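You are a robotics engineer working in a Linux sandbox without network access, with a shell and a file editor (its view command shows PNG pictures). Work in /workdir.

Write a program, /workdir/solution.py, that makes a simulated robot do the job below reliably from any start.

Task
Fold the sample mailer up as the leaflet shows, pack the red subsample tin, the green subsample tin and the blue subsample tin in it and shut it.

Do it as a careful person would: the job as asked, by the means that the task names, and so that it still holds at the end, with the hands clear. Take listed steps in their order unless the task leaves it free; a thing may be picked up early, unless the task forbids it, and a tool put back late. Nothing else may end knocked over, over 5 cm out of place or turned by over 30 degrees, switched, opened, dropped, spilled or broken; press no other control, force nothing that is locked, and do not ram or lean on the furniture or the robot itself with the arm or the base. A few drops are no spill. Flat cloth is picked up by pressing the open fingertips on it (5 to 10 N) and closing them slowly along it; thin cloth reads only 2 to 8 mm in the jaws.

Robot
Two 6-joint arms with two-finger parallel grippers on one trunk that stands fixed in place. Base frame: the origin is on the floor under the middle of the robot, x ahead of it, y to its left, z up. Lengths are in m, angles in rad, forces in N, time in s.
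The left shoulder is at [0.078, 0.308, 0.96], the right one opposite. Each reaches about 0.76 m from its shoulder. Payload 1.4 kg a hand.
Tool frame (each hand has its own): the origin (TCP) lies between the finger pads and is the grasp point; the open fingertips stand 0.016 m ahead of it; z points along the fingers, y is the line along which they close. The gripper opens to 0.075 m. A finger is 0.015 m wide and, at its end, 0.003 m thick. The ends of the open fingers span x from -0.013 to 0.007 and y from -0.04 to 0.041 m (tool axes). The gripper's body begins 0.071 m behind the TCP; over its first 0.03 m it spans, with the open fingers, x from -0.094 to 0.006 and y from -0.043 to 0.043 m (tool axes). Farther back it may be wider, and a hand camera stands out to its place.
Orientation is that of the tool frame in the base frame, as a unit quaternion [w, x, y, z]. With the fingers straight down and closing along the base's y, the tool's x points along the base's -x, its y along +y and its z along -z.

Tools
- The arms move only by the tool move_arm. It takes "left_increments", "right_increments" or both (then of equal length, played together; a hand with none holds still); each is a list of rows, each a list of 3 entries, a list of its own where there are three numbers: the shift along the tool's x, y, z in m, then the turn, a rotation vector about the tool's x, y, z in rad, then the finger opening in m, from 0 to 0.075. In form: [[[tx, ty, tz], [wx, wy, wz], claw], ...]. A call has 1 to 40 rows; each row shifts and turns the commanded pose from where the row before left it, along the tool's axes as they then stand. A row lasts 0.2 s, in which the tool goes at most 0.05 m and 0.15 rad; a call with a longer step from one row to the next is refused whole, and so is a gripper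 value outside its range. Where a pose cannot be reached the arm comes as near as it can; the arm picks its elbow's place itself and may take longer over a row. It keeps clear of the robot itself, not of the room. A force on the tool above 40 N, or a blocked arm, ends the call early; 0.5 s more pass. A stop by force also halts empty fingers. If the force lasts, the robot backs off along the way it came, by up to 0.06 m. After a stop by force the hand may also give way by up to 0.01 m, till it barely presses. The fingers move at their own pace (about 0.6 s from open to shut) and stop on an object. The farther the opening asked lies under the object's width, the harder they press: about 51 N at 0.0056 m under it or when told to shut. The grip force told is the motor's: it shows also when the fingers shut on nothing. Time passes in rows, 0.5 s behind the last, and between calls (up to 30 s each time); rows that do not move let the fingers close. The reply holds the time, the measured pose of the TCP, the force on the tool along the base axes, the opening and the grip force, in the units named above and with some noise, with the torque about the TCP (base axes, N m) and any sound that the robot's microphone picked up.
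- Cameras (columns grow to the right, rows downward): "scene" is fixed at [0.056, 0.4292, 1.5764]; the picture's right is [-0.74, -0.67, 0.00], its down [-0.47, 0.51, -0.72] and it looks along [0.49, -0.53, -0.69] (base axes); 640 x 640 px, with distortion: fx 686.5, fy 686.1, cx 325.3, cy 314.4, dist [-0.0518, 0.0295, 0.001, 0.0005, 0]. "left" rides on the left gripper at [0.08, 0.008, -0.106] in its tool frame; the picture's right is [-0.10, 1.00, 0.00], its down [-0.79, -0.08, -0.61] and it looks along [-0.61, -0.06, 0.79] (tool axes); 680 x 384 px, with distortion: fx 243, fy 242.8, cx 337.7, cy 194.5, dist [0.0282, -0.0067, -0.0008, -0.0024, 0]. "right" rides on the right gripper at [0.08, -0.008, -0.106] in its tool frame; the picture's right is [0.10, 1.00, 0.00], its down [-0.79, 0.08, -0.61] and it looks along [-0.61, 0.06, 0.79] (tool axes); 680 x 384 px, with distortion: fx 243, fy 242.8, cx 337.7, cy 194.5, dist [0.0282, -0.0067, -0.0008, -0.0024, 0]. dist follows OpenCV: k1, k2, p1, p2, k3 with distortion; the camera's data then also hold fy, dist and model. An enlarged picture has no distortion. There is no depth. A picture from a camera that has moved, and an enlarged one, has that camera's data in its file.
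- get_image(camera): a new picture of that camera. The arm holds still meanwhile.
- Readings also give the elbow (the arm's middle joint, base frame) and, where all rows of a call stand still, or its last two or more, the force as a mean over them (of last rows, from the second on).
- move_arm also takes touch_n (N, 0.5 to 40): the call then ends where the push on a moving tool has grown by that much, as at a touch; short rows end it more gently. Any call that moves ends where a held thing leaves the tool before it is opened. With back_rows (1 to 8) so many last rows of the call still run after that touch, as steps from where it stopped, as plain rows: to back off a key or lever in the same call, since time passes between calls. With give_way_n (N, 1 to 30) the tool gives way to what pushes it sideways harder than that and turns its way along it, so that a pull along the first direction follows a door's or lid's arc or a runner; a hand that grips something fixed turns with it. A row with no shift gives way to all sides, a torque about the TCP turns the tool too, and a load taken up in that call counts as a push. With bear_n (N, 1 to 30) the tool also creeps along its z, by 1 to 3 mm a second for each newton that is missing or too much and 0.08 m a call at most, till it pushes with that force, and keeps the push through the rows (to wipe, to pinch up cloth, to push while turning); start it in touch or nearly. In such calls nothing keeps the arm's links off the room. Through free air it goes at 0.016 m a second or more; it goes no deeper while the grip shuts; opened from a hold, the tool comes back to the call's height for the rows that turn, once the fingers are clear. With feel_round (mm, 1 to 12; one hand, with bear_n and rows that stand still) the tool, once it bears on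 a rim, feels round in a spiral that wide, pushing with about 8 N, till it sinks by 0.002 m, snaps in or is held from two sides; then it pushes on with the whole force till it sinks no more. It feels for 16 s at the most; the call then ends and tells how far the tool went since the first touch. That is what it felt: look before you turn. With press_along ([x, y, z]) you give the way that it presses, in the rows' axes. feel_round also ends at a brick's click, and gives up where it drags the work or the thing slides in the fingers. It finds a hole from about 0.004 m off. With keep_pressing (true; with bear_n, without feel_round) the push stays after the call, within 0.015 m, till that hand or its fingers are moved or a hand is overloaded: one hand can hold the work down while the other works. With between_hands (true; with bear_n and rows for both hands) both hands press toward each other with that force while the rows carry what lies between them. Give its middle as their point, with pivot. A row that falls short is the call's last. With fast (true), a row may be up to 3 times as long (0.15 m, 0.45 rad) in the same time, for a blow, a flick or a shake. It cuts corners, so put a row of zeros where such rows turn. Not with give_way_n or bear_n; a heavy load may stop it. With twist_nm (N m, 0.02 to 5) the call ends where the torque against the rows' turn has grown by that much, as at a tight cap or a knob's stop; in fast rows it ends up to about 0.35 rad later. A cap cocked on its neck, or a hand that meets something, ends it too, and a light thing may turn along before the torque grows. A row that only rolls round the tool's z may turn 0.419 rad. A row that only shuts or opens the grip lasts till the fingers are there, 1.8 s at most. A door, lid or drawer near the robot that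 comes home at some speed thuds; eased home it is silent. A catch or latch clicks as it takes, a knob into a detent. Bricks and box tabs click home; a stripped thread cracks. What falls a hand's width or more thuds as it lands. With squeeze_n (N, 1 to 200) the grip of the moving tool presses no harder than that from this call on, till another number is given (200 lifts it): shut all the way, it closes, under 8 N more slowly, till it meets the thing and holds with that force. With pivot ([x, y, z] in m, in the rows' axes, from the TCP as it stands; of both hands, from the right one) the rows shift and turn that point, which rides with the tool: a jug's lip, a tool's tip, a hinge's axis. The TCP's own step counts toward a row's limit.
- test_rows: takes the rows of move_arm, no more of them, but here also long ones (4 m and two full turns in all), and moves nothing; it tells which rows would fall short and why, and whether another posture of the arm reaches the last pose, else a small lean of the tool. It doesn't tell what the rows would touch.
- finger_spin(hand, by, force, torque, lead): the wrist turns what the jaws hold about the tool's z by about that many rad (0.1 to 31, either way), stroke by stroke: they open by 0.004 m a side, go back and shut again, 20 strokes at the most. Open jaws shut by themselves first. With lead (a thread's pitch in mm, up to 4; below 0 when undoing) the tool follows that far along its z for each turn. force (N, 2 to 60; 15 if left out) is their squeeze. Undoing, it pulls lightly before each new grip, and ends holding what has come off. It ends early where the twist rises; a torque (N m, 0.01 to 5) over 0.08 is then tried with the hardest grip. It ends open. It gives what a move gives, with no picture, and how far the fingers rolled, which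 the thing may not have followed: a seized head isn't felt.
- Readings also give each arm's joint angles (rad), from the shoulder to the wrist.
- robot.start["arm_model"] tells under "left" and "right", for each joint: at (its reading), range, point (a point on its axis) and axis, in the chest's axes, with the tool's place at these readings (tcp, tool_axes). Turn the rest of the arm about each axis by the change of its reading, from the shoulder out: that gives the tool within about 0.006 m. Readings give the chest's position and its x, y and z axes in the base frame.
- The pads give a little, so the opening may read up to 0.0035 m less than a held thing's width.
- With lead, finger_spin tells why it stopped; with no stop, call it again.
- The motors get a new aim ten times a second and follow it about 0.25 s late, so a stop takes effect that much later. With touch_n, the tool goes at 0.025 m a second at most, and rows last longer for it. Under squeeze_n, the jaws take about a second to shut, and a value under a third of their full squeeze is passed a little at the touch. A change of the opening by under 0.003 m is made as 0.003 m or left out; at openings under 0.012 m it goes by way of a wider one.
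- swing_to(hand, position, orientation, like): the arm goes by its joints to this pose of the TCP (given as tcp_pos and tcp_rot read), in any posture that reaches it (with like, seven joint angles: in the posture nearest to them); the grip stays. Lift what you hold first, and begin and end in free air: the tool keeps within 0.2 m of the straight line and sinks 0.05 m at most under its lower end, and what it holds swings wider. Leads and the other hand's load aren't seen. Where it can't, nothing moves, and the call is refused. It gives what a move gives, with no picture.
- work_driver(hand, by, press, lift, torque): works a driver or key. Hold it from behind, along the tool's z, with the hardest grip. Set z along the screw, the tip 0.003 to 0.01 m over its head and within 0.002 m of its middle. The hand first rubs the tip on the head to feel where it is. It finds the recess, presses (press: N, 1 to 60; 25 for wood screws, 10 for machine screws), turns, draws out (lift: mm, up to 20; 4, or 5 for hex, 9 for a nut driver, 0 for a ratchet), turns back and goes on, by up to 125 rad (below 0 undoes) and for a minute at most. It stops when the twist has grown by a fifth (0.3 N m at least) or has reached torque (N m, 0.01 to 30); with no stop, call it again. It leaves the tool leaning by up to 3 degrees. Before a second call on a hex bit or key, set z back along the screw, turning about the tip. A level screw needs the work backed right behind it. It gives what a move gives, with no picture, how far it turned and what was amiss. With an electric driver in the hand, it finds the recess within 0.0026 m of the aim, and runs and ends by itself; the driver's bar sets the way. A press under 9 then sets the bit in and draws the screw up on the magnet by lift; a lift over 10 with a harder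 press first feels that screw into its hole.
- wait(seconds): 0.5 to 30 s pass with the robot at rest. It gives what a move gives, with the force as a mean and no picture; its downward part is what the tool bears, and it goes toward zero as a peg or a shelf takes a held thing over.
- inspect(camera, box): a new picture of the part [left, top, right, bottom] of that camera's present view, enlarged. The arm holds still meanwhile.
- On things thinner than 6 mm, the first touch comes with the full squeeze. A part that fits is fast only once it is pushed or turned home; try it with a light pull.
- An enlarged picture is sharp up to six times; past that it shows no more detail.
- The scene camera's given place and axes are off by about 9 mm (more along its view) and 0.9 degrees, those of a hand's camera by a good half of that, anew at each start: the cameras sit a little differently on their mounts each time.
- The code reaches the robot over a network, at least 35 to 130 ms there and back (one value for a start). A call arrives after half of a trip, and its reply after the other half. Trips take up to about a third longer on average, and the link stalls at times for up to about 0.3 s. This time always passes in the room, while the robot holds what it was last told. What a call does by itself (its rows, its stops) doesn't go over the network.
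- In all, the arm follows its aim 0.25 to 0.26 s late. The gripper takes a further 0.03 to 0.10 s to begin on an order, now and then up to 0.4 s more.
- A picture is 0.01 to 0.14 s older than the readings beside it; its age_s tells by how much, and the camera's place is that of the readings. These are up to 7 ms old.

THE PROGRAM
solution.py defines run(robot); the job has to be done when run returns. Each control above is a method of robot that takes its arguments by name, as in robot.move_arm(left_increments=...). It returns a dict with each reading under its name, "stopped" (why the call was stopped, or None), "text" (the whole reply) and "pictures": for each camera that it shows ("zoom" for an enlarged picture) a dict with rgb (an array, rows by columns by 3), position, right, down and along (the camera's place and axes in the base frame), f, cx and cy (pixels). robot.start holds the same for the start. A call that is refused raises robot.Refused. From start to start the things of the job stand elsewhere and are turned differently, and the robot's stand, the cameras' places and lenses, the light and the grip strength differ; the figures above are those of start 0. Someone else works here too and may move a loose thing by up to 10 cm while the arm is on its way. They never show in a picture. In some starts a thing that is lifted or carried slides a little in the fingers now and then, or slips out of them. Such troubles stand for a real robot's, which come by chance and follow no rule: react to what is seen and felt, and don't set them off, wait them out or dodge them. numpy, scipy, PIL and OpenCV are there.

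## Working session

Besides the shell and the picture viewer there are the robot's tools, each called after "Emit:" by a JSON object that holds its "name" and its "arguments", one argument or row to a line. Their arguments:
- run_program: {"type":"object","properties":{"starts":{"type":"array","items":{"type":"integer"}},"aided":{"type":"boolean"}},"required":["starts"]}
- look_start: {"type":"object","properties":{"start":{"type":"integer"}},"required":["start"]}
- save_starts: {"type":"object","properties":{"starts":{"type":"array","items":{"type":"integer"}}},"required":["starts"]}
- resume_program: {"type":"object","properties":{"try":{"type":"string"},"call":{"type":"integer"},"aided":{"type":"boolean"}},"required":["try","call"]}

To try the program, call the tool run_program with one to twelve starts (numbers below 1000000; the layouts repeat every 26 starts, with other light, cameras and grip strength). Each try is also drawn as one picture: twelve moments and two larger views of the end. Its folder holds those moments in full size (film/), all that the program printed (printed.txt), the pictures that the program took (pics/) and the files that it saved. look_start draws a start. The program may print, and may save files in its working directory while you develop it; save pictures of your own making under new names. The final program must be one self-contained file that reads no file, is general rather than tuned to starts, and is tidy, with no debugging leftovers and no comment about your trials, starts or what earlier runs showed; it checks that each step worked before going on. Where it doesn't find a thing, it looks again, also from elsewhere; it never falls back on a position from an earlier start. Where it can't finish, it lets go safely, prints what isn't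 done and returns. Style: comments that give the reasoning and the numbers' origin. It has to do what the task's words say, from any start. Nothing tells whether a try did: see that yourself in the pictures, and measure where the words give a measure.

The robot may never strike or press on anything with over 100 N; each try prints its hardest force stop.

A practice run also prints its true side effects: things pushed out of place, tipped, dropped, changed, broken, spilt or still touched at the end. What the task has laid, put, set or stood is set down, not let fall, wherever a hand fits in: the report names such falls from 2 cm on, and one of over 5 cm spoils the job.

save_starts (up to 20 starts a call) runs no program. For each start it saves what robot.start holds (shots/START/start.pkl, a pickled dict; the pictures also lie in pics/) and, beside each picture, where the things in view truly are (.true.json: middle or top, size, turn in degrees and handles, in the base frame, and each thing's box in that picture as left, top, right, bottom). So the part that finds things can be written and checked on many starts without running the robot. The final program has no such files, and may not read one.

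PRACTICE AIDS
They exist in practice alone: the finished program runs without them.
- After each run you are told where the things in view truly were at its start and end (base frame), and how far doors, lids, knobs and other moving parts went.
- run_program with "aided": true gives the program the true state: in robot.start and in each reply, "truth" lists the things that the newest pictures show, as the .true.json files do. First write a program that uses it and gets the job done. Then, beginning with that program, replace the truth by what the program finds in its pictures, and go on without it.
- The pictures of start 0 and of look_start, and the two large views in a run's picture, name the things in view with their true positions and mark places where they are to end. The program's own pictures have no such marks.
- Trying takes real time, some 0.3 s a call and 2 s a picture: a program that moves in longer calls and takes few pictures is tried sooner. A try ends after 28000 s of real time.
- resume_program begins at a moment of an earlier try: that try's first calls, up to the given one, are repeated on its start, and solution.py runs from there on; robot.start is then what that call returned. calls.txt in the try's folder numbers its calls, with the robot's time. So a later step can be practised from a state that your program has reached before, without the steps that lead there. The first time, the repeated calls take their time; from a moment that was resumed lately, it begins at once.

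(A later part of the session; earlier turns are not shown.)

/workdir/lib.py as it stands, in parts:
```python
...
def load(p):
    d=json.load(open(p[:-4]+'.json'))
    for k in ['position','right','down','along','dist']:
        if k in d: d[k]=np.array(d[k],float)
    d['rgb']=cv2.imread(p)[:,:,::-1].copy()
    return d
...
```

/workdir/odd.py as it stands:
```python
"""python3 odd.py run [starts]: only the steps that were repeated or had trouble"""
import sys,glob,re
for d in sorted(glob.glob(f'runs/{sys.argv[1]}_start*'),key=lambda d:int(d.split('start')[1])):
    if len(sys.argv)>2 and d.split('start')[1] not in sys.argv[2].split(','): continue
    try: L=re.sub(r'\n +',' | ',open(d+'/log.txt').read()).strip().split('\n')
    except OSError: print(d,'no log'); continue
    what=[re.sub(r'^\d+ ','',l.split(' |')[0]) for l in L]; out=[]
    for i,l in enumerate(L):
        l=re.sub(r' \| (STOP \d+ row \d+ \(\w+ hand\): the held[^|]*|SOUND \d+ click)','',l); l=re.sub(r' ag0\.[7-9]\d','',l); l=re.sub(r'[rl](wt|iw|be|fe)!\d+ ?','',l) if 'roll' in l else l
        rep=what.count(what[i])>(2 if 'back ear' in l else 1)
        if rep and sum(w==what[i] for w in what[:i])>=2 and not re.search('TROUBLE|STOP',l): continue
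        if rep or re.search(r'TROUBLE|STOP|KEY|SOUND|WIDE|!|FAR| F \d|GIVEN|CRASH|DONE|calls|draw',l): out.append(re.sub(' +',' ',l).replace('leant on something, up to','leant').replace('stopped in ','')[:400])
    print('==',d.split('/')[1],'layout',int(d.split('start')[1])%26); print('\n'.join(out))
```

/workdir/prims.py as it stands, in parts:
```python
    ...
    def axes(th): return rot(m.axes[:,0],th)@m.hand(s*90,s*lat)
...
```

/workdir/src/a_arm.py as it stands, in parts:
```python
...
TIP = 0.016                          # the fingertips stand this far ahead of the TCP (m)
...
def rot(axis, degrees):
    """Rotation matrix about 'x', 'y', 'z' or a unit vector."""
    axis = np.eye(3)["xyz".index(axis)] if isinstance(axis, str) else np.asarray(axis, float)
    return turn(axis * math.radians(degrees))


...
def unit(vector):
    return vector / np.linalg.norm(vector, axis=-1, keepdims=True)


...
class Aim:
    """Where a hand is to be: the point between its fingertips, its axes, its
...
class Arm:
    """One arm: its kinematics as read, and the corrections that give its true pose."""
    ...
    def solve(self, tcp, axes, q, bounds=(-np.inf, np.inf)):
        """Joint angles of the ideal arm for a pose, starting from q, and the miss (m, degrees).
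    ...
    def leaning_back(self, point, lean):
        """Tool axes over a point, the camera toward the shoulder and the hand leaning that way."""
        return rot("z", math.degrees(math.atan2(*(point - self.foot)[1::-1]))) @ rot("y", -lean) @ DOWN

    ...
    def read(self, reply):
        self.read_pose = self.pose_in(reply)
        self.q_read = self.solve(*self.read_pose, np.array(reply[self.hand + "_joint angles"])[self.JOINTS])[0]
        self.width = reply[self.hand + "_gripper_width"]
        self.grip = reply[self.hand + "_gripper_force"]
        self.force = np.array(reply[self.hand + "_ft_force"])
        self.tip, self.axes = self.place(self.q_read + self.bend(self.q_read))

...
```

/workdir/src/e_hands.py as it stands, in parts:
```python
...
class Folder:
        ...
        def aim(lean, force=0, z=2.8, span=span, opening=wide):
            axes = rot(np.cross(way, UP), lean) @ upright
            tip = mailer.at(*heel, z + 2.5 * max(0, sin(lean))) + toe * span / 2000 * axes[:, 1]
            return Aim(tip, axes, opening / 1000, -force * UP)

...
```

Emit:
{"name": "run_program", "arguments": {
  "starts": [52,56,65,69,61,53],
  "aided": true
}}

```text
start 52: the program ran to its end; ended at 1289 s after 730 calls; force stops 0; side effects: mailer on the floor; picture: runs/123_start52/film.png
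truly, at the start (base frame, m): sample mailer middle [0.474, -0.143, 0.741], turned -88.0 degrees; subsample tin middle [0.545, 0.081, 0.749], turned 179.0 degrees; sample mailer inside top [0.478, -0.143, 0.743], turned -88.0 degrees; subsample tin middle [0.511, 0.187, 0.749], turned 0.0 degrees; subsample tin middle [0.594, -0.366, 0.749], turned 173.0 degrees; sample mailer front wall middle [0.394, -0.146, 0.741], turned to -0.0 degrees (shut 90.0, open 0.0); sample mailer right front ear middle [0.398, -0.258, 0.741], turned to -0.0 degrees (shut 90.0, open 0.0); sample mailer left front ear middle [0.392, -0.033, 0.741], turned to -0.0 degrees (shut 90.0, open 0.0); sample mailer right outer wall middle [0.477, -0.266, 0.741], turned to -0.0 degrees (shut 90.0, open 0.0); sample mailer right wall top middle [0.478, -0.298, 0.741], turned to -0.0 degrees (shut 90.0, open 0.0); sample mailer right inner wall middle [0.479, -0.33, 0.741], turned to 0.0 degrees (shut 90.0, open 0.0); sample mailer left outer wall middle [0.47, -0.021, 0.741], turned to -0.0 degrees (shut 90.0, open 0.0); sample mailer left wall top middle [0.469, 0.012, 0.741], turned to -0.0 degrees (shut 90.0, open 0.0); sample mailer back wall middle [0.555, -0.141, 0.741], turned to -0.0 degrees (shut 90.0, open 0.0); sample mailer right back ear middle [0.556, -0.253, 0.741], turned to 0.0 degrees (shut 90.0, open 0.0); sample mailer left inner wall middle [0.469, 0.043, 0.741], turned to -0.0 degrees (shut 90.0, open 0.0)
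truly, at the end (base frame, m): sample mailer middle [0.258, 0.161, 0.095], turned 33.0 degrees; subsample tin middle [0.231, 0.178, 0.032], turned -48.0 degrees; subsample tin middle [0.228, 0.127, 0.035], turned 114.0 degrees; subsample tin middle [0.213, 0.167, 0.034], turned 122.0 degrees
truly, parts that move: sample mailer front wall turns from 90 (shut) to 0 (open) degrees: -0 at the start, -0 to 103.2 on the way, 89.3 at the end; sample mailer right front ear turns from 90 (shut) to 0 (open) degrees: -0 at the start, -0 to 140.8 on the way, 89.4 at the end; sample mailer left front ear turns from 90 (shut) to 0 (open) degrees: -0 at the start, -0 to 132.2 on the way, 89.4 at the end; sample mailer right outer wall turns from 90 (shut) to 0 (open) degrees: -0 at the start, -0.1 to 90.5 on the way, 89.5 at the end; sample mailer right wall top turns from 90 (shut) to 0 (open) degrees: -0 at the start, -1 to 99.1 on the way, 85.5 at the end; sample mailer right inner wall turns from 90 (shut) to 0 (open) degrees: 0 at the start, 0 to 110.9 on the way, 93.7 at the end; sample mailer left outer wall turns from 90 (shut) to 0 (open) degrees: -0 at the start, -0.1 to 90.5 on the way, 89.5 at the end; sample mailer left wall top turns from 90 (shut) to 0 (open) degrees: -0 at the start, -0.8 to 90.8 on the way, 84.4 at the end

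start 56: the program ran to its end; ended at 1367 s after 796 calls; force stops 0; side effects: plot tin1 on the floor; plot tin3 on the floor; picture: runs/123_start56/film.png
truly, at the start (base frame, m): sample mailer middle [0.371, -0.073, 0.741], turned -80.0 degrees; subsample tin middle [0.492, 0.24, 0.749], turned 175.0 degrees; sample mailer inside top [0.375, -0.073, 0.743], turned -80.0 degrees; subsample tin middle [0.472, 0.141, 0.749], turned 151.0 degrees; subsample tin middle [0.467, -0.323, 0.749], turned -48.0 degrees; sample mailer left inner wall middle [0.338, 0.11, 0.741], turned to -0.0 degrees (shut 90.0, open 0.0); sample mailer left wall top middle [0.344, 0.079, 0.741], turned to -0.0 degrees (shut 90.0, open 0.0); sample mailer left outer wall middle [0.35, 0.047, 0.741], turned to -0.0 degrees (shut 90.0, open 0.0); sample mailer left front ear middle [0.274, 0.023, 0.741], turned to -0.0 degrees (shut 90.0, open 0.0); sample mailer left back ear middle [0.429, 0.051, 0.741], turned to 0.0 degrees (shut 90.0, open 0.0); sample mailer front wall middle [0.292, -0.088, 0.741], turned to 0.0 degrees (shut 90.0, open 0.0); sample mailer right front ear middle [0.313, -0.198, 0.741], turned to -0.0 degrees (shut 90.0, open 0.0); sample mailer right outer wall middle [0.393, -0.194, 0.741], turned to -0.0 degrees (shut 90.0, open 0.0); sample mailer right wall top middle [0.399, -0.226, 0.741], turned to -0.0 degrees (shut 90.0, open 0.0); sample mailer right inner wall middle [0.404, -0.257, 0.741], turned to -0.0 degrees (shut 90.0, open 0.0); sample mailer back wall middle [0.451, -0.059, 0.741], turned to -0.0 degrees (shut 90.0, open 0.0)
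truly, at the end (base frame, m): sample mailer middle [0.221, 0.204, 0.079], turned -54.0 degrees; subsample tin middle [0.181, 0.248, 0.023], turned 104.0 degrees; subsample tin middle [0.205, 0.215, 0.023], turned 119.0 degrees; subsample tin middle [0.23, 0.181, 0.023], turned 149.0 degrees
truly, parts that move: sample mailer left inner wall turns from 90 (shut) to 0 (open) degrees: -0 at the start, -0 to 109.4 on the way, 100.6 at the end; sample mailer left wall top turns from 90 (shut) to 0 (open) degrees: -0 at the start, -0.8 to 79.8 on the way, 78.6 at the end; sample mailer left outer wall turns from 90 (shut) to 0 (open) degrees: -0 at the start, -0.2 to 90.5 on the way, 89.6 at the end; sample mailer left front ear turns from 90 (shut) to 0 (open) degrees: -0 at the start, -0 to 137.8 on the way, 89.5 at the end; sample mailer left back ear turns from 90 (shut) to 0 (open) degrees: 0 at the start, -73.4 to 138.5 on the way, 89.5 at the end; sample mailer front wall turns from 90 (shut) to 0 (open) degrees: 0 at the start, 0 to 105.5 on the way, 89.3 at the end; sample mailer right front ear turns from 90 (shut) to 0 (open) degrees: -0 at the start, -0 to 143.7 on the way, 90 at the end; sample mailer right outer wall turns from 90 (shut) to 0 (open) degrees: -0 at the start, -0.1 to 90.5 on the way, 90.4 at the end

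start 65: the program ran to its end; ended at 1289 s after 720 calls; force stops 0; side effects: none; picture: runs/123_start65/film.png
truly, at the start (base frame, m): sample mailer middle [0.375, -0.171, 0.741], turned -136.0 degrees; subsample tin middle [0.294, 0.106, 0.749], turned -40.0 degrees; sample mailer inside top [0.378, -0.174, 0.743], turned -136.0 degrees; subsample tin middle [0.541, 0.161, 0.749], turned 125.0 degrees; subsample tin middle [0.544, -0.459, 0.749], turned 126.0 degrees; sample mailer right back ear middle [0.348, -0.306, 0.741], turned to 0.0 degrees (shut 90.0, open 0.0); sample mailer right lid wing middle [0.411, -0.357, 0.741], turned to 0.0 degrees (shut 90.0, open 0.0); sample mailer back wall middle [0.431, -0.229, 0.741], turned to -0.0 degrees (shut 90.0, open 0.0); sample mailer right outer wall middle [0.286, -0.255, 0.741], turned to -0.0 degrees (shut 90.0, open 0.0); sample mailer right wall top middle [0.263, -0.278, 0.741], turned to -0.0 degrees (shut 90.0, open 0.0); sample mailer lid middle [0.485, -0.286, 0.741], turned to -0.0 degrees (shut 90.0, open 0.0); sample mailer right inner wall middle [0.24, -0.299, 0.741], turned to -0.0 degrees (shut 90.0, open 0.0); sample mailer tuck flap middle [0.537, -0.341, 0.741], turned to -0.0 degrees (shut 90.0, open 0.0); sample mailer right front ear middle [0.239, -0.191, 0.741], turned to -0.0 degrees (shut 90.0, open 0.0); sample mailer front wall middle [0.32, -0.113, 0.741], turned to 0.0 degrees (shut 90.0, open 0.0); sample mailer left back ear middle [0.511, -0.15, 0.741], turned to 0.0 degrees (shut 90.0, open 0.0)
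truly, at the end (base frame, m): sample mailer middle [0.41, -0.027, 0.741], turned -95.0 degrees; subsample tin middle [0.41, 0.026, 0.752], turned -95.0 degrees; sample mailer inside top [0.414, -0.027, 0.743], turned -95.0 degrees; subsample tin middle [0.407, -0.017, 0.752], turned 47.0 degrees; subsample tin middle [0.404, -0.071, 0.752], turned -130.0 degrees; sample mailer right wall top middle [0.402, -0.117, 0.8], turned to 82.0 degrees (shut 90.0, open 0.0); sample mailer left wall top middle [0.418, 0.063, 0.8], turned to 84.6 degrees (shut 90.0, open 0.0); sample mailer left front ear middle [0.388, 0.066, 0.769], turned to 89.4 degrees (shut 90.0, open 0.0); sample mailer right outer wall middle [0.401, -0.12, 0.771], turned to 89.6 degrees (shut 90.0, open 0.0); sample mailer right front ear middle [0.373, -0.114, 0.769], turned to 89.4 degrees (shut 90.0, open 0.0); sample mailer left outer wall middle [0.418, 0.067, 0.771], turned to 89.5 degrees (shut 90.0, open 0.0); sample mailer right inner wall middle [0.402, -0.113, 0.772], turned to 97.3 degrees (shut 90.0, open 0.0); sample mailer right lid wing middle [0.404, -0.107, 0.776], turned to 94.7 degrees (shut 90.0, open 0.0); sample mailer left inner wall middle [0.417, 0.059, 0.772], turned to 94.7 degrees (shut 90.0, open 0.0); sample mailer left lid wing middle [0.418, 0.054, 0.776], turned to 93.3 degrees (shut 90.0, open 0.0); sample mailer lid middle [0.41, -0.027, 0.797], turned to 91.5 degrees (shut 90.0, open 0.0)
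truly, parts that move: sample mailer right back ear turns from 90 (shut) to 0 (open) degrees: 0 at the start, -71.4 to 132.6 on the way, 89.5 at the end; sample mailer right lid wing turns from 90 (shut) to 0 (open) degrees: 0 at the start, -23.1 to 161.4 on the way, 94.7 at the end; sample mailer back wall turns from 90 (shut) to 0 (open) degrees: -0 at the start, -0 to 160.4 on the way, 91.2 at the end; sample mailer right outer wall turns from 90 (shut) to 0 (open) degrees: -0 at the start, -0.2 to 90.5 on the way, 89.6 at the end; sample mailer right wall top turns from 90 (shut) to 0 (open) degrees: -0 at the start, -0.7 to 99 on the way, 82 at the end; sample mailer lid turns from 90 (shut) to 0 (open) degrees: -0 at the start, -45.2 to 91.5 on the way, 91.5 at the end; sample mailer right inner wall turns from 90 (shut) to 0 (open) degrees: -0 at the start, -0 to 105.3 on the way, 97.3 at the end; sample mailer tuck flap turns from 90 (shut) to 0 (open) degrees: -0 at the start, -0 to 120.1 on the way, 88 at the end

start 69: the program ran to its end; ended at 85 s after 55 calls; force stops 0; side effects: none; picture: runs/123_start69/film.png
truly, at the start (base frame, m): sample mailer middle [0.465, 0.022, 0.741], turned -93.0 degrees; subsample tin middle [0.772, 0.128, 0.749], turned -102.0 degrees; sample mailer inside top [0.469, 0.022, 0.743], turned -93.0 degrees; subsample tin middle [0.71, 0.21, 0.749], turned 112.0 degrees; subsample tin middle [0.485, -0.235, 0.749], turned -46.0 degrees; sample mailer left front ear middle [0.391, 0.138, 0.741], turned to -0.0 degrees (shut 90.0, open 0.0); sample mailer left wall top middle [0.472, 0.177, 0.741], turned to -0.0 degrees (shut 90.0, open 0.0); sample mailer left outer wall middle [0.471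, 0.145, 0.741], turned to -0.0 degrees (shut 90.0, open 0.0); sample mailer left inner wall middle [0.473, 0.209, 0.741], turned to -0.0 degrees (shut 90.0, open 0.0); sample mailer front wall middle [0.385, 0.026, 0.741], turned to -0.0 degrees (shut 90.0, open 0.0); sample mailer right front ear middle [0.381, -0.086, 0.741], turned to -0.0 degrees (shut 90.0, open 0.0); sample mailer left back ear middle [0.549, 0.131, 0.741], turned to 0.0 degrees (shut 90.0, open 0.0); sample mailer right inner wall middle [0.456, -0.164, 0.741], turned to 0.0 degrees (shut 90.0, open 0.0); sample mailer right wall top middle [0.458, -0.132, 0.741], turned to -0.0 degrees (shut 90.0, open 0.0); sample mailer right outer wall middle [0.459, -0.1, 0.741], turned to -0.0 degrees (shut 90.0, open 0.0); sample mailer back wall middle [0.546, 0.019, 0.741], turned to -0.0 degrees (shut 90.0, open 0.0)
truly, at the end (base frame, m): sample mailer middle [0.465, 0.022, 0.741], turned -93.0 degrees; subsample tin middle [0.808, 0.06, 0.749], turned -97.0 degrees; sample mailer inside top [0.469, 0.022, 0.743], turned -93.0 degrees; subsample tin middle [0.71, 0.21, 0.749], turned 112.0 degrees; subsample tin middle [0.485, -0.235, 0.749], turned -46.0 degrees; sample mailer left front ear middle [0.391, 0.138, 0.741], turned to -0.0 degrees (shut 90.0, open 0.0); sample mailer left inner wall middle [0.473, 0.209, 0.741], turned to -0.0 degrees (shut 90.0, open 0.0); sample mailer left wall top middle [0.472, 0.177, 0.741], turned to -0.0 degrees (shut 90.0, open 0.0); sample mailer left outer wall middle [0.471, 0.145, 0.741], turned to -0.0 degrees (shut 90.0, open 0.0); sample mailer right inner wall middle [0.456, -0.164, 0.741], turned to 0.0 degrees (shut 90.0, open 0.0); sample mailer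 right wall top middle [0.458, -0.132, 0.741], turned to -0.0 degrees (shut 90.0, open 0.0); sample mailer right front ear middle [0.381, -0.086, 0.741], turned to -0.0 degrees (shut 90.0, open 0.0); sample mailer front wall middle [0.385, 0.026, 0.741], turned to -0.0 degrees (shut 90.0, open 0.0); sample mailer right outer wall middle [0.459, -0.1, 0.741], turned to -0.0 degrees (shut 90.0, open 0.0); sample mailer left back ear middle [0.549, 0.131, 0.741], turned to 0.0 degrees (shut 90.0, open 0.0); sample mailer right back ear middle [0.539, -0.093, 0.741], turned to 0.0 degrees (shut 90.0, open 0.0)
truly, parts that move: sample mailer left front ear turns from 90 (shut) to 0 (open) degrees: -0 at the start, -0 to -0 on the way, -0 at the end; sample mailer left wall top turns from 90 (shut) to 0 (open) degrees: -0 at the start, -0 to -0 on the way, -0 at the end; sample mailer left outer wall turns from 90 (shut) to 0 (open) degrees: -0 at the start, -0 to -0 on the way, -0 at the end; sample mailer left inner wall turns from 90 (shut) to 0 (open) degrees: -0 at the start, -0 to -0 on the way, -0 at the end; sample mailer front wall turns from 90 (shut) to 0 (open) degrees: -0 at the start, -0 to -0 on the way, -0 at the end; sample mailer right front ear turns from 90 (shut) to 0 (open) degrees: -0 at the start, -0 to -0 on the way, -0 at the end; sample mailer left back ear turns from 90 (shut) to 0 (open) degrees: 0 at the start, 0 to 0 on the way, 0 at the end; sample mailer right inner wall turns from 90 (shut) to 0 (open) degrees: 0 at the start, 0 to 0 on the way, 0 at the end

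start 61: the program ran to its end; ended at 1295 s after 741 calls; force stops 0; side effects: none; picture: runs/123_start61/film.png
truly, at the start (base frame, m): sample mailer middle [0.477, -0.241, 0.741], turned 59.0 degrees; subsample tin middle [0.621, 0.099, 0.749], turned 81.0 degrees; sample mailer inside top [0.474, -0.239, 0.743], turned 59.0 degrees; subsample tin middle [0.444, 0.213, 0.749], turned -40.0 degrees; subsample tin middle [0.562, -0.471, 0.749], turned -156.0 degrees; sample mailer left lid wing middle [0.287, -0.248, 0.741], turned to 0.0 degrees (shut 90.0, open 0.0); sample mailer left back ear middle [0.352, -0.297, 0.741], turned to 0.0 degrees (shut 90.0, open 0.0); sample mailer lid middle [0.341, -0.159, 0.741], turned to -0.0 degrees (shut 90.0, open 0.0); sample mailer back wall middle [0.408, -0.2, 0.741], turned to -0.0 degrees (shut 90.0, open 0.0); sample mailer left outer wall middle [0.414, -0.346, 0.741], turned to -0.0 degrees (shut 90.0, open 0.0); sample mailer tuck flap middle [0.276, -0.121, 0.741], turned to -0.0 degrees (shut 90.0, open 0.0); sample mailer left wall top middle [0.398, -0.374, 0.741], turned to 0.0 degrees (shut 90.0, open 0.0); sample mailer left inner wall middle [0.382, -0.401, 0.741], turned to 0.0 degrees (shut 90.0, open 0.0); sample mailer right lid wing middle [0.393, -0.071, 0.741], turned to 0.0 degrees (shut 90.0, open 0.0); sample mailer left front ear middle [0.487, -0.378, 0.741], turned to -0.0 degrees (shut 90.0, open 0.0); sample mailer right back ear middle [0.467, -0.104, 0.741], turned to 0.0 degrees (shut 90.0, open 0.0)
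truly, at the end (base frame, m): sample mailer middle [0.407, -0.034, 0.741], turned -94.0 degrees; subsample tin middle [0.408, 0.01, 0.752], turned 7.0 degrees; sample mailer inside top [0.411, -0.034, 0.743], turned -94.0 degrees; subsample tin middle [0.401, -0.084, 0.752], turned -120.0 degrees; subsample tin middle [0.408, -0.032, 0.752], turned -51.0 degrees; sample mailer right wall top middle [0.401, -0.124, 0.8], turned to 85.5 degrees (shut 90.0, open 0.0); sample mailer left wall top middle [0.413, 0.056, 0.8], turned to 80.6 degrees (shut 90.0, open 0.0); sample mailer left front ear middle [0.384, 0.058, 0.769], turned to 89.4 degrees (shut 90.0, open 0.0); sample mailer right outer wall middle [0.401, -0.127, 0.771], turned to 89.5 degrees (shut 90.0, open 0.0); sample mailer right front ear middle [0.372, -0.122, 0.769], turned to 89.4 degrees (shut 90.0, open 0.0); sample mailer left outer wall middle [0.414, 0.059, 0.771], turned to 89.6 degrees (shut 90.0, open 0.0); sample mailer right inner wall middle [0.401, -0.12, 0.772], turned to 93.7 degrees (shut 90.0, open 0.0); sample mailer right lid wing middle [0.403, -0.114, 0.776], turned to 94.7 degrees (shut 90.0, open 0.0); sample mailer left inner wall middle [0.413, 0.052, 0.772], turned to 98.6 degrees (shut 90.0, open 0.0); sample mailer left lid wing middle [0.414, 0.046, 0.776], turned to 94.4 degrees (shut 90.0, open 0.0); sample mailer lid middle [0.408, -0.034, 0.797], turned to 91.5 degrees (shut 90.0, open 0.0)
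truly, parts that move: sample mailer left lid wing turns from 90 (shut) to 0 (open) degrees: 0 at the start, -0.1 to 160.8 on the way, 94.4 at the end; sample mailer left back ear turns from 90 (shut) to 0 (open) degrees: 0 at the start, -72.9 to 139.1 on the way, 89.5 at the end; sample mailer lid turns from 90 (shut) to 0 (open) degrees: -0 at the start, -44 to 91.5 on the way, 91.5 at the end; sample mailer back wall turns from 90 (shut) to 0 (open) degrees: -0 at the start, -0.1 to 160.9 on the way, 91.2 at the end; sample mailer left outer wall turns from 90 (shut) to 0 (open) degrees: -0 at the start, -0.1 to 90.5 on the way, 89.6 at the end; sample mailer tuck flap turns from 90 (shut) to 0 (open) degrees: -0 at the start, -0 to 118.3 on the way, 88 at the end; sample mailer left wall top turns from 90 (shut) to 0 (open) degrees: 0 at the start, -0.7 to 88.7 on the way, 80.6 at the end; sample mailer left inner wall turns from 90 (shut) to 0 (open) degrees: 0 at the start, 0 to 107.8 on the way, 98.6 at the end

start 53: the program ran to its end; ended at 1275 s after 718 calls; force stops 0; side effects: none; picture: runs/123_start53/film.png
truly, at the start (base frame, m): sample mailer middle [0.463, 0.139, 0.741], turned -122.0 degrees; subsample tin middle [0.721, 0.241, 0.749], turned -27.0 degrees; sample mailer inside top [0.466, 0.137, 0.743], turned -122.0 degrees; subsample tin middle [0.544, 0.466, 0.749], turned 164.0 degrees; subsample tin middle [0.571, -0.214, 0.749], turned 26.0 degrees; sample mailer right inner wall middle [0.364, -0.019, 0.741], turned to -0.0 degrees (shut 90.0, open 0.0); sample mailer right wall top middle [0.381, 0.008, 0.741], turned to -0.0 degrees (shut 90.0, open 0.0); sample mailer right front ear middle [0.336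, 0.086, 0.741], turned to -0.0 degrees (shut 90.0, open 0.0); sample mailer right outer wall middle [0.398, 0.035, 0.741], turned to -0.0 degrees (shut 90.0, open 0.0); sample mailer front wall middle [0.395, 0.182, 0.741], turned to 0.0 degrees (shut 90.0, open 0.0); sample mailer left front ear middle [0.455, 0.277, 0.741], turned to -0.0 degrees (shut 90.0, open 0.0); sample mailer right back ear middle [0.47, 0.002, 0.741], turned to 0.0 degrees (shut 90.0, open 0.0); sample mailer left outer wall middle [0.528, 0.243, 0.741], turned to -0.0 degrees (shut 90.0, open 0.0); sample mailer left wall top middle [0.545, 0.271, 0.741], turned to -0.0 degrees (shut 90.0, open 0.0); sample mailer right lid wing middle [0.544, -0.033, 0.741], turned to 0.0 degrees (shut 90.0, open 0.0); sample mailer left inner wall middle [0.562, 0.297, 0.741], turned to -0.0 degrees (shut 90.0, open 0.0)
truly, at the end (base frame, m): sample mailer middle [0.411, -0.041, 0.741], turned -95.0 degrees; subsample tin middle [0.409, 0.013, 0.752], turned -118.0 degrees; sample mailer inside top [0.415, -0.041, 0.743], turned -95.0 degrees; subsample tin middle [0.408, -0.037, 0.752], turned 49.0 degrees; subsample tin middle [0.405, -0.08, 0.752], turned 100.0 degrees; sample mailer right wall top middle [0.404, -0.131, 0.8], turned to 83.6 degrees (shut 90.0, open 0.0); sample mailer left wall top middle [0.419, 0.049, 0.8], turned to 81.8 degrees (shut 90.0, open 0.0); sample mailer right front ear middle [0.375, -0.129, 0.769], turned to 89.4 degrees (shut 90.0, open 0.0); sample mailer right outer wall middle [0.404, -0.134, 0.771], turned to 89.5 degrees (shut 90.0, open 0.0); sample mailer right inner wall middle [0.404, -0.127, 0.772], turned to 95.6 degrees (shut 90.0, open 0.0); sample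 mailer left front ear middle [0.389, 0.051, 0.769], turned to 89.4 degrees (shut 90.0, open 0.0); sample mailer right lid wing middle [0.406, -0.121, 0.776], turned to 94.6 degrees (shut 90.0, open 0.0); sample mailer left outer wall middle [0.419, 0.052, 0.771], turned to 89.6 degrees (shut 90.0, open 0.0); sample mailer left inner wall middle [0.418, 0.045, 0.772], turned to 97.4 degrees (shut 90.0, open 0.0); sample mailer left lid wing middle [0.419, 0.039, 0.776], turned to 93.2 degrees (shut 90.0, open 0.0); sample mailer lid middle [0.412, -0.041, 0.797], turned to 91.5 degrees (shut 90.0, open 0.0)
truly, parts that move: sample mailer right inner wall turns from 90 (shut) to 0 (open) degrees: -0 at the start, -0 to 111.4 on the way, 95.6 at the end; sample mailer right wall top turns from 90 (shut) to 0 (open) degrees: -0 at the start, -0.6 to 85.6 on the way, 83.6 at the end; sample mailer right front ear turns from 90 (shut) to 0 (open) degrees: -0 at the start, -0 to 139.5 on the way, 89.4 at the end; sample mailer right outer wall turns from 90 (shut) to 0 (open) degrees: -0 at the start, -0.2 to 90.5 on the way, 89.5 at the end; sample mailer front wall turns from 90 (shut) to 0 (open) degrees: 0 at the start, 0 to 102.9 on the way, 89.3 at the end; sample mailer left front ear turns from 90 (shut) to 0 (open) degrees: -0 at the start, -0 to 134.8 on the way, 89.4 at the end; sample mailer right back ear turns from 90 (shut) to 0 (open) degrees: 0 at the start, -72.7 to 135.5 on the way, 89.5 at the end; sample mailer left outer wall turns from 90 (shut) to 0 (open) degrees: -0 at the start, -0.1 to 90.5 on the way, 89.6 at the end
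```

```bash
cd /workdir && python3 odd.py 123; for s in 52 56; do tail -12 runs/123_start$s/log.txt | cut -c1-200; done
```

```text
== 123_start52 layout 0
442 roll the right inner wall down till it clicks | 459 M-3,-1,0 row=92 rwt=84 riw=55 | SOUND 466 click | 471 M-5,-1,0 rfe=90 rbe=90 row=90 rwt=84 riw=96 
480 pack the red tin | 486 M-1,-2,-0 | 497 M-0,-3,-0 | TROUBLE 498 a tin slipped out of the fingers 0.0079 0.0199 pack/carry | 504 M-1,-3,-0 
504 pack the red tin | 519 M1,-3,-0 | 528 M-1,-3,-0 | tins(3) r[ 0 -2]
687 put the tuck flap inside the front wall | 708 M1,-12,1 l=71 tf=105 
718 put the tuck flap inside the front wall | SOUND 719 thud, thud | FAR 719 right hand out of reach, approached as far as the arm can row 19 (row 19: the arm would meet the robot's body; short by 0.005 m and 0.017 rad) | TROUBLE 719 an arm fell short of its way tuck_in/travel/_logged/move/send | FAR 721 right hand out of reach, approached as far as the arm can row 1 (row 1: the arm would meet the
GIVEN UP the mailer is not seen
MB 192 calls 730 pics 166 time 1288 real 1361
== 123_start53 layout 1
465 roll the right inner wall down till it clicks | 481 M-4,-4,2 row=87 rwt=76 riw=55 | SOUND 487 click | 492 M-2,-4,1 rfe=90 rbe=90 row=90 rwt=84 riw=96 
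DONE
MB 188 calls 718 pics 163 time 1275 real 1340
== 123_start56 layout 4
178 crease the back wall | 216 M10,-6,4 fw=16 bw=7 fw!8 
216 crease the back wall | 258 M9,-5,5 fw=8 bw=34 
514 roll the right inner wall down till it clicks | 531 M-3,1,1 row=87 rwt=81 riw=52 | SOUND 538 click | 543 M-3,-0,1 rfe=90 rbe=90 row=90 rwt=84 riw=96 
741 put the tuck flap inside the front wall | 762 M10,-8,1 l=72 tf=105 
772 put the tuck flap inside the front wall | FAR 773 right hand out of reach, approached as far as the arm can row 21 (row 21: the arm would meet the robot's body; short by 0.017 m and 0.07 rad) | TROUBLE 773 an arm fell short of its way tuck_in/travel/_logged/move/send | 784 M-88,-158,15 llw=103 llw!93 tf!88 WIDE
784 put the tuck flap inside the front wall | FAR 785 right hand out of reach, approached as far as the arm can row 16 (row 16: the arm would meet the robot's body; short by 0.009 m and 0.035 rad) | TROUBLE 785 an arm fell short of its way tuck_in/travel/_logged/move/send | SOUND 789 thud | FAR 791 right hand out of reach, approached as far as the arm can row 1 (row 1: the arm would meet the robot
GIVEN UP the mailer is not seen
MB 193 calls 796 pics 174 time 1366 real 1432
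== 123_start61 layout 9
78 slide the blank within reach | 85 M35,90,156 | 92 M73,44,89 | 99 M52,63,90 | 106 M15,-1,6 
106 slide the blank within reach | 113 M2,-3,1 
427 roll the left inner wall down till it clicks | 441 M9,1,-0 low=90 lwt=83 liw=53 | SOUND 451 click | 456 M9,-2,1 bw=89 lfe=90 lbe=90 low=90 lwt=84 liw=96 
491 roll the right inner wall down till it clicks | 503 M2,-3,0 row=91 rwt=86 riw=60 | SOUND 510 click | 515 M1,-5,0 rfe=90 rbe=90 row=90 rwt=84 riw=96 
DONE
MB 189 calls 741 pics 176 time 1295 real 1377
== 123_start65 layout 13
402 roll the left inner wall down till it clicks | 416 M5,-0,-0 low=91 lwt=87 liw=54 | SOUND 423 click | 428 M4,-3,0 lfe=90 lbe=90 low=90 lwt=84 liw=96 
465 roll the right inner wall down till it clicks | 478 M-3,-5,0 row=91 rwt=79 riw=58 | SOUND 487 click | 492 M-2,-5,-0 rfe=90 rbe=90 row=90 rwt=84 riw=96 
DONE
MB 187 calls 720 pics 170 time 1288 real 1374
== 123_start69 layout 17
35 put the red tin aside | draw red | no red 46 0.12 | tins(5) r[ 37 -64] | draw red | TROUBLE 47 the red tin stands out of reach 0.02 0.02 put_aside/pick_tin/draw_in/draw_in | 49 M-53,20,-1 
49 put the red tin aside | draw red | TROUBLE 49 the red tin stands out of reach 0.02 0.02 put_aside/pick_tin/draw_in/draw_in | 51 M-53,20,-1 
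51 put the red tin aside | draw red | TROUBLE 51 the red tin stands out of reach 0.02 0.02 put_aside/pick_tin/draw_in/draw_in | 53 M-53,20,-1 
53 put the red tin aside | draw red | TROUBLE 53 the red tin stands out of reach 0.02 0.02 put_aside/pick_tin/draw_in/draw_in | 55 M-53,20,-0 
GIVEN UP cannot put the red tin aside
MB 169 calls 55 pics 33 time 78 real 66
718 put the tuck flap inside the front wall
  SOUND 719 thud, thud
  FAR 719 right hand out of reach, approached as far as the arm can row 19 (row 19: the arm would meet the robot's body; short by 0.005 m and 0.017 rad)
  TROUBLE 719 an arm fell short of its way tuck_in/travel/_logged/move/send
  FAR 721 right hand out of reach, approached as far as the arm can row 1 (row 1: the arm would meet the robot's body; short by 0.009 m and 0.087 rad)
  KEY 723 the right wrist leant on something, up to 6 N 
  KEY 724 the right wrist leant on something, up to 5 N 
  FAR 725 right hand out of reach, approached as far as the arm can row 1 (row 1: the arm would meet the robot's body; short by 0.022 m and 0.035 rad)
  KEY 725 the right wrist leant on something, up to 5 N 
  KEY 726 the right wrist leant on something, up to 5 N 
GIVEN UP the mailer is not seen
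MB 192 calls 730 pics 166 time 1288 real 1361
   772 M10,-8,1 l=91 tf=76  ag0.77 
772 put the tuck flap inside the front wall
  FAR 773 right hand out of reach, approached as far as the arm can row 21 (row 21: the arm would meet the robot's body; short by 0.017 m and 0.07 rad)
  TROUBLE 773 an arm fell short of its way tuck_in/travel/_logged/move/send
   784 M-88,-158,15 llw=103 llw!93 tf!88  WIDE
784 put the tuck flap inside the front wall
  FAR 785 right hand out of reach, approached as far as the arm can row 16 (row 16: the arm would meet the robot's body; short by 0.009 m and 0.035 rad)
  TROUBLE 785 an arm fell short of its way tuck_in/travel/_logged/move/send
  SOUND 789 thud
  FAR 791 right hand out of reach, approached as far as the arm can row 1 (row 1: the arm would meet the robot's body; short by 0.017 m and 0.0 rad)
GIVEN UP the mailer is not seen
MB 193 calls 796 pics 174 time 1366 real 1432
```

View /workdir/runs/123_start52/film.png

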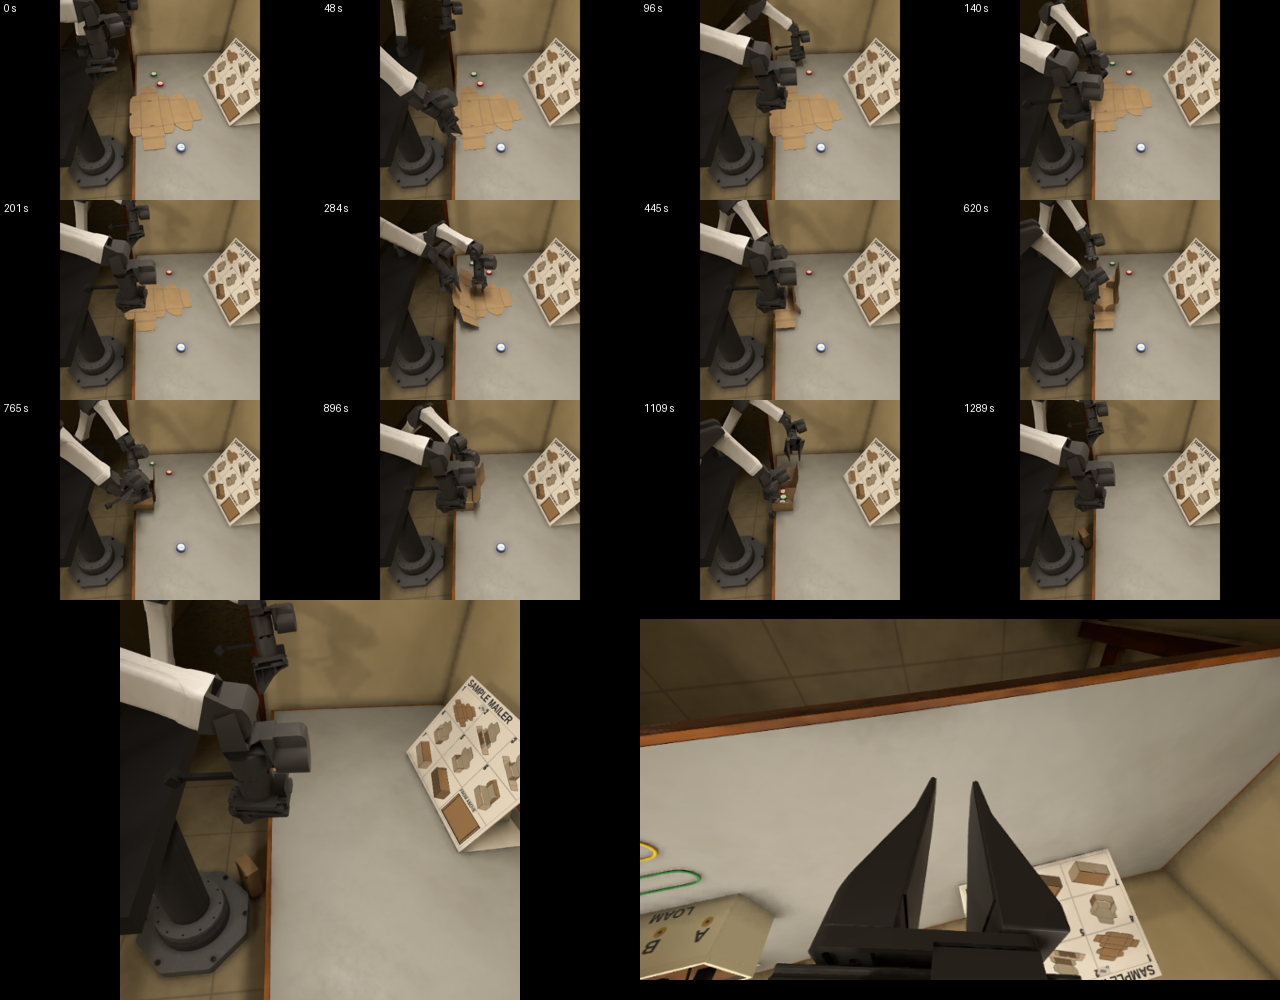

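```bash
cd /workdir && cat runs/123_start69/log.txt | head -12; ls runs/123_start69/film; sed -n 33,48p runs/123_start69/calls.txt | cut -c1-200; python3 - <<'E'
import pickle,numpy as np
for m in pickle.load(open('runs/123_start69/moves.pkl','rb')):
    if 35<=m['call']<=44: print(m['call'],m['h'],m['by'],np.round(m['at'],3),np.round(m['tip']*1000),np.round(m['F']))
E
for s in 53 61 65; do tail -9 runs/123_start$s/log.txt | tr '\n' '|' | sed 's/  */ /g'; echo; done
```

```text
0 find the mailer and the tins
   cal [-13.  -0.] 0.3 12 / 12 miss 4.8
   tins(6) r[0.76 0.13] g[0.7  0.21] b[ 0.47 -0.24]
   edge 0.372 near 0 blank [0.45 0.02] -93
35 put the red tin aside
   draw red
   no red 46 0.12
   tins(5) r[ 37 -64]
   draw red
  TROUBLE 47 the red tin stands out of reach 0.02 0.02 put_aside/pick_tin/draw_in/draw_in
   49 M-53,20,-1    
49 put the red tin aside
00_0s.png
01_7s.png
02_12s.png
03_28s.png
04_37s.png
05_42s.png
06_53s.png
07_58s.png
08_65s.png
09_78s.png
10_83s.png
11_85s.png
33 55.0 s inspect
34 55.0 s inspect
35 55.1 s inspect
36 58.2 s move_arm
37 62.6 s move_arm
38 64.6 s move_arm
39 65.3 s move_arm
40 66.3 s move_arm
41 70.0 s move_arm
42 72.0 s move_arm
43 77.6 s move_arm
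44 77.6 s get_image
45 77.7 s get_image
46 77.8 s inspect
47 77.9 s inspect
48 78.1 s inspect
36 right ['stand_back', 'travel'] [ 0.36  -0.285  0.925] [-2. -2. -1.] [-5. -0. -2.]
37 left ['draw_in', 'travel'] [0.657 0.152 0.816] [-0. -0.  1.] [-6.  4.  3.]
38 left ['draw_in', 'draw_in'] [0.763 0.126 0.767] [-5.  1. -7.] [-13.   4.   3.]
41 left ['draw_in', 'draw_in'] [0.676 0.147 0.761] [-12.   4. -19.] [ 7. -2. -1.]
42 left ['draw_in', 'draw_in'] [0.676 0.147 0.801] [-2.  2. -3.] [ 6. -3. -4.]
43 left ['stand_back', 'travel'] [0.36  0.225 0.925] [-3.  1. -0.] [ 6. -1.  1.]
665 crease the lid| 671 M9,-1,-0 | 687 M9,-1,-0 l=37 tf=55 |687 put the tuck flap inside the front wall| 708 M9,-12,2 l=71 tf=104 ag0.80 |708 press the lid shut| 718 M9,-12,2 l=90 tf=85 ag0.80 |DONE|MB 188 calls 718 pics 163 time 1275 real 1340|
689 crease the lid| 695 M4,-6,1 | 711 M4,-6,1 l=36 tf=53 |711 put the tuck flap inside the front wall| 732 M6,-17,2 l=71 tf=105 ag0.80 |732 press the lid shut| 741 M6,-17,3 l=91 tf=85 ag0.79 |DONE|MB 189 calls 741 pics 176 time 1295 real 1377|
 673 M-2,-3,-1 | 689 M-2,-3,-1 l=34 tf=54 |689 put the tuck flap inside the front wall| STOP 700 row 1 (right hand): the held thing left the t| 710 M1,-8,1 l=65 tf=106 |710 press the lid shut| 720 M1,-8,1 l=91 tf=84 ag0.77 |DONE|MB 187 calls 720 pics 170 time 1288 real 1374|
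```

View /workdir/runs/123_start69/film.png

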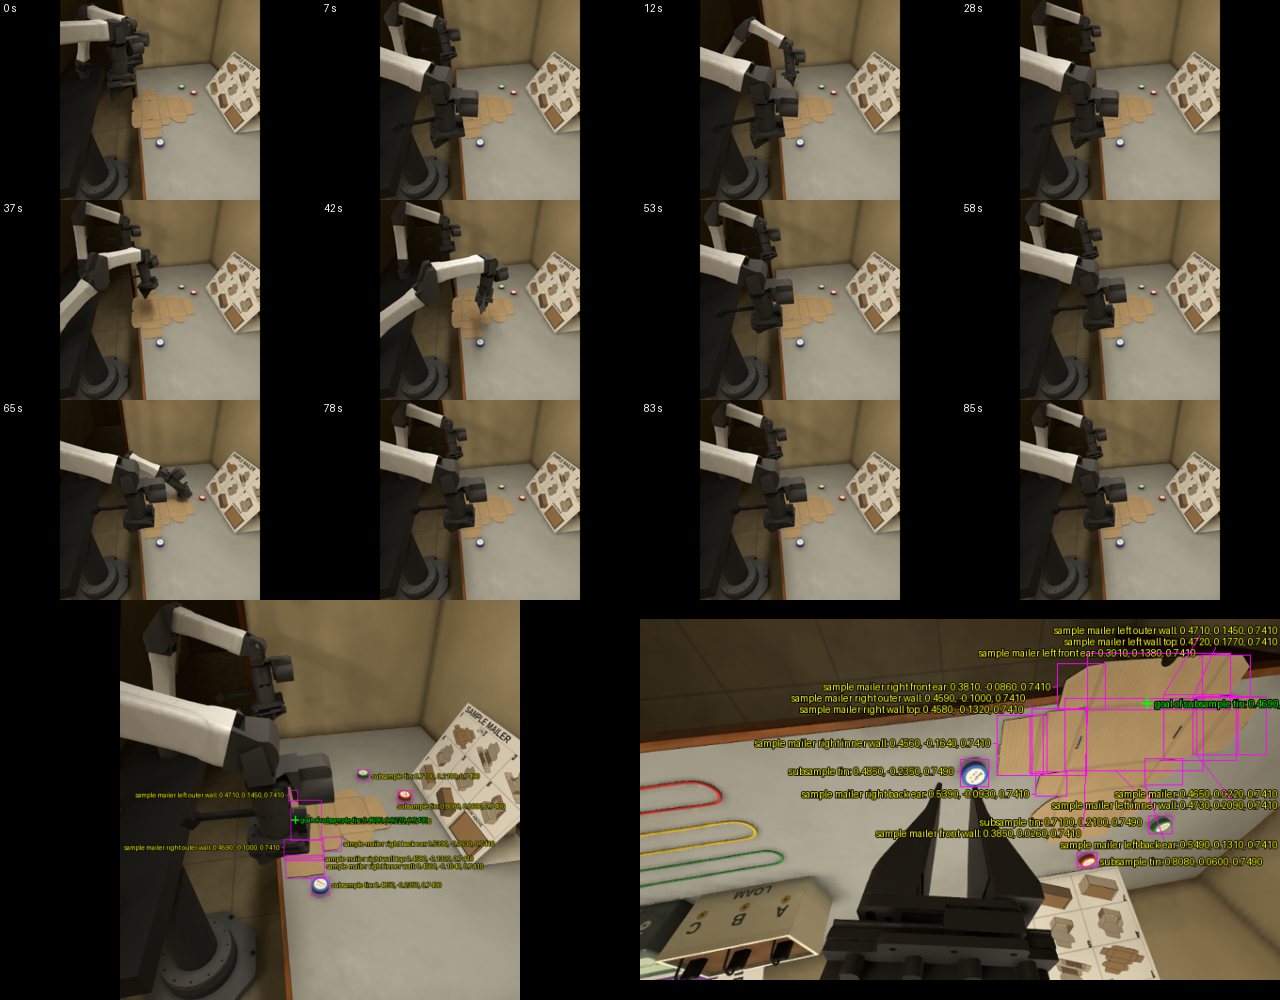

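```bash
cd /workdir && cat > reach2.py <<'E'
import pickle,numpy as np
exec(open('src/a_arm.py').read())
st=pickle.load(open('shots/17/start.pkl','rb'))
A=Arm(st,'left'); print(A.low,A.high,A.foot)
def ok(aim,el):
    low,high=A.low+.03,A.high-.03; low[2]=el; high[3]-=.045
    q=A.q.copy()
    q,miss,l=A.solve(aim.tip-TIP*aim.axes[:,2],aim.axes,q,(low,high))
    return miss<.0015 and l<1,q
d=unit(np.array([.73,-.25,0]))
for roll in (90,180,0):
  for lean in (46,58,64,70,76):
    out=[]
    for el in (.455,.3,.15,.05):
        best=None
        for r in np.arange(.66,.86,.004):
            p=np.r_[A.foot[:2]+r*d[:2],.761]
            o,q=ok(Aim(p,A.leaning_back(p,lean)@rot('z',roll),0),el)
            if o: best=r,q
        out.append(f'{best[0]:.3f}' if best else '-')
    print(roll,lean,out,best and np.round(best[1],2))
E
python3 reach2.py; grep -n "def hand_hulls" -A22 src/b_cal.py
```

```text
[-2.58309 -1.53589  0.03491 -1.53589  0.03491 -2.05949] [3.01942 2.05949 3.05433 1.53589 3.10669 2.05949] [0.06016  0.299888 0.9192  ]
90 46 ['0.716', '0.720', '0.720', '0.720'] [ 0.4   1.61  0.24  0.48  1.62 -1.52]
90 58 ['0.744', '0.748', '0.748', '0.748'] [ 0.4   1.68  0.27  0.18  1.63 -1.53]
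90 64 ['0.756', '0.756', '0.756', '0.756'] [ 0.4   1.66  0.4  -0.04  1.64 -1.54]
90 70 ['0.760', '0.764', '0.764', '0.764'] [ 0.4   1.76  0.29 -0.14  1.64 -1.55]
90 76 ['0.760', '0.764', '0.764', '0.764'] [ 0.4   1.79  0.35 -0.32  1.64 -1.55]
180 46 ['-', '-', '-', '-'] None
180 58 ['-', '-', '-', '-'] None
180 64 ['-', '-', '-', '-'] None
180 70 ['-', '-', '-', '-'] None
180 76 ['-', '-', '-', '-'] None
0 46 ['0.688', '0.692', '0.692', '0.692'] [ 0.33  1.55  0.24  0.54  1.57 -0.  ]
0 58 ['0.728', '0.732', '0.732', '0.732'] [ 0.33  1.66  0.18  0.29  1.57 -0.  ]
0 64 ['0.744', '0.744', '0.744', '0.744'] [ 0.33  1.6   0.38  0.05  1.57 -0.  ]
0 70 ['0.756', '0.756', '0.756', '0.756'] [ 0.33  1.64  0.38 -0.1   1.57 -0.  ]
0 76 ['0.760', '0.764', '0.764', '0.764'] [ 0.33  1.68  0.4  -0.26  1.57 -0.  ]
```

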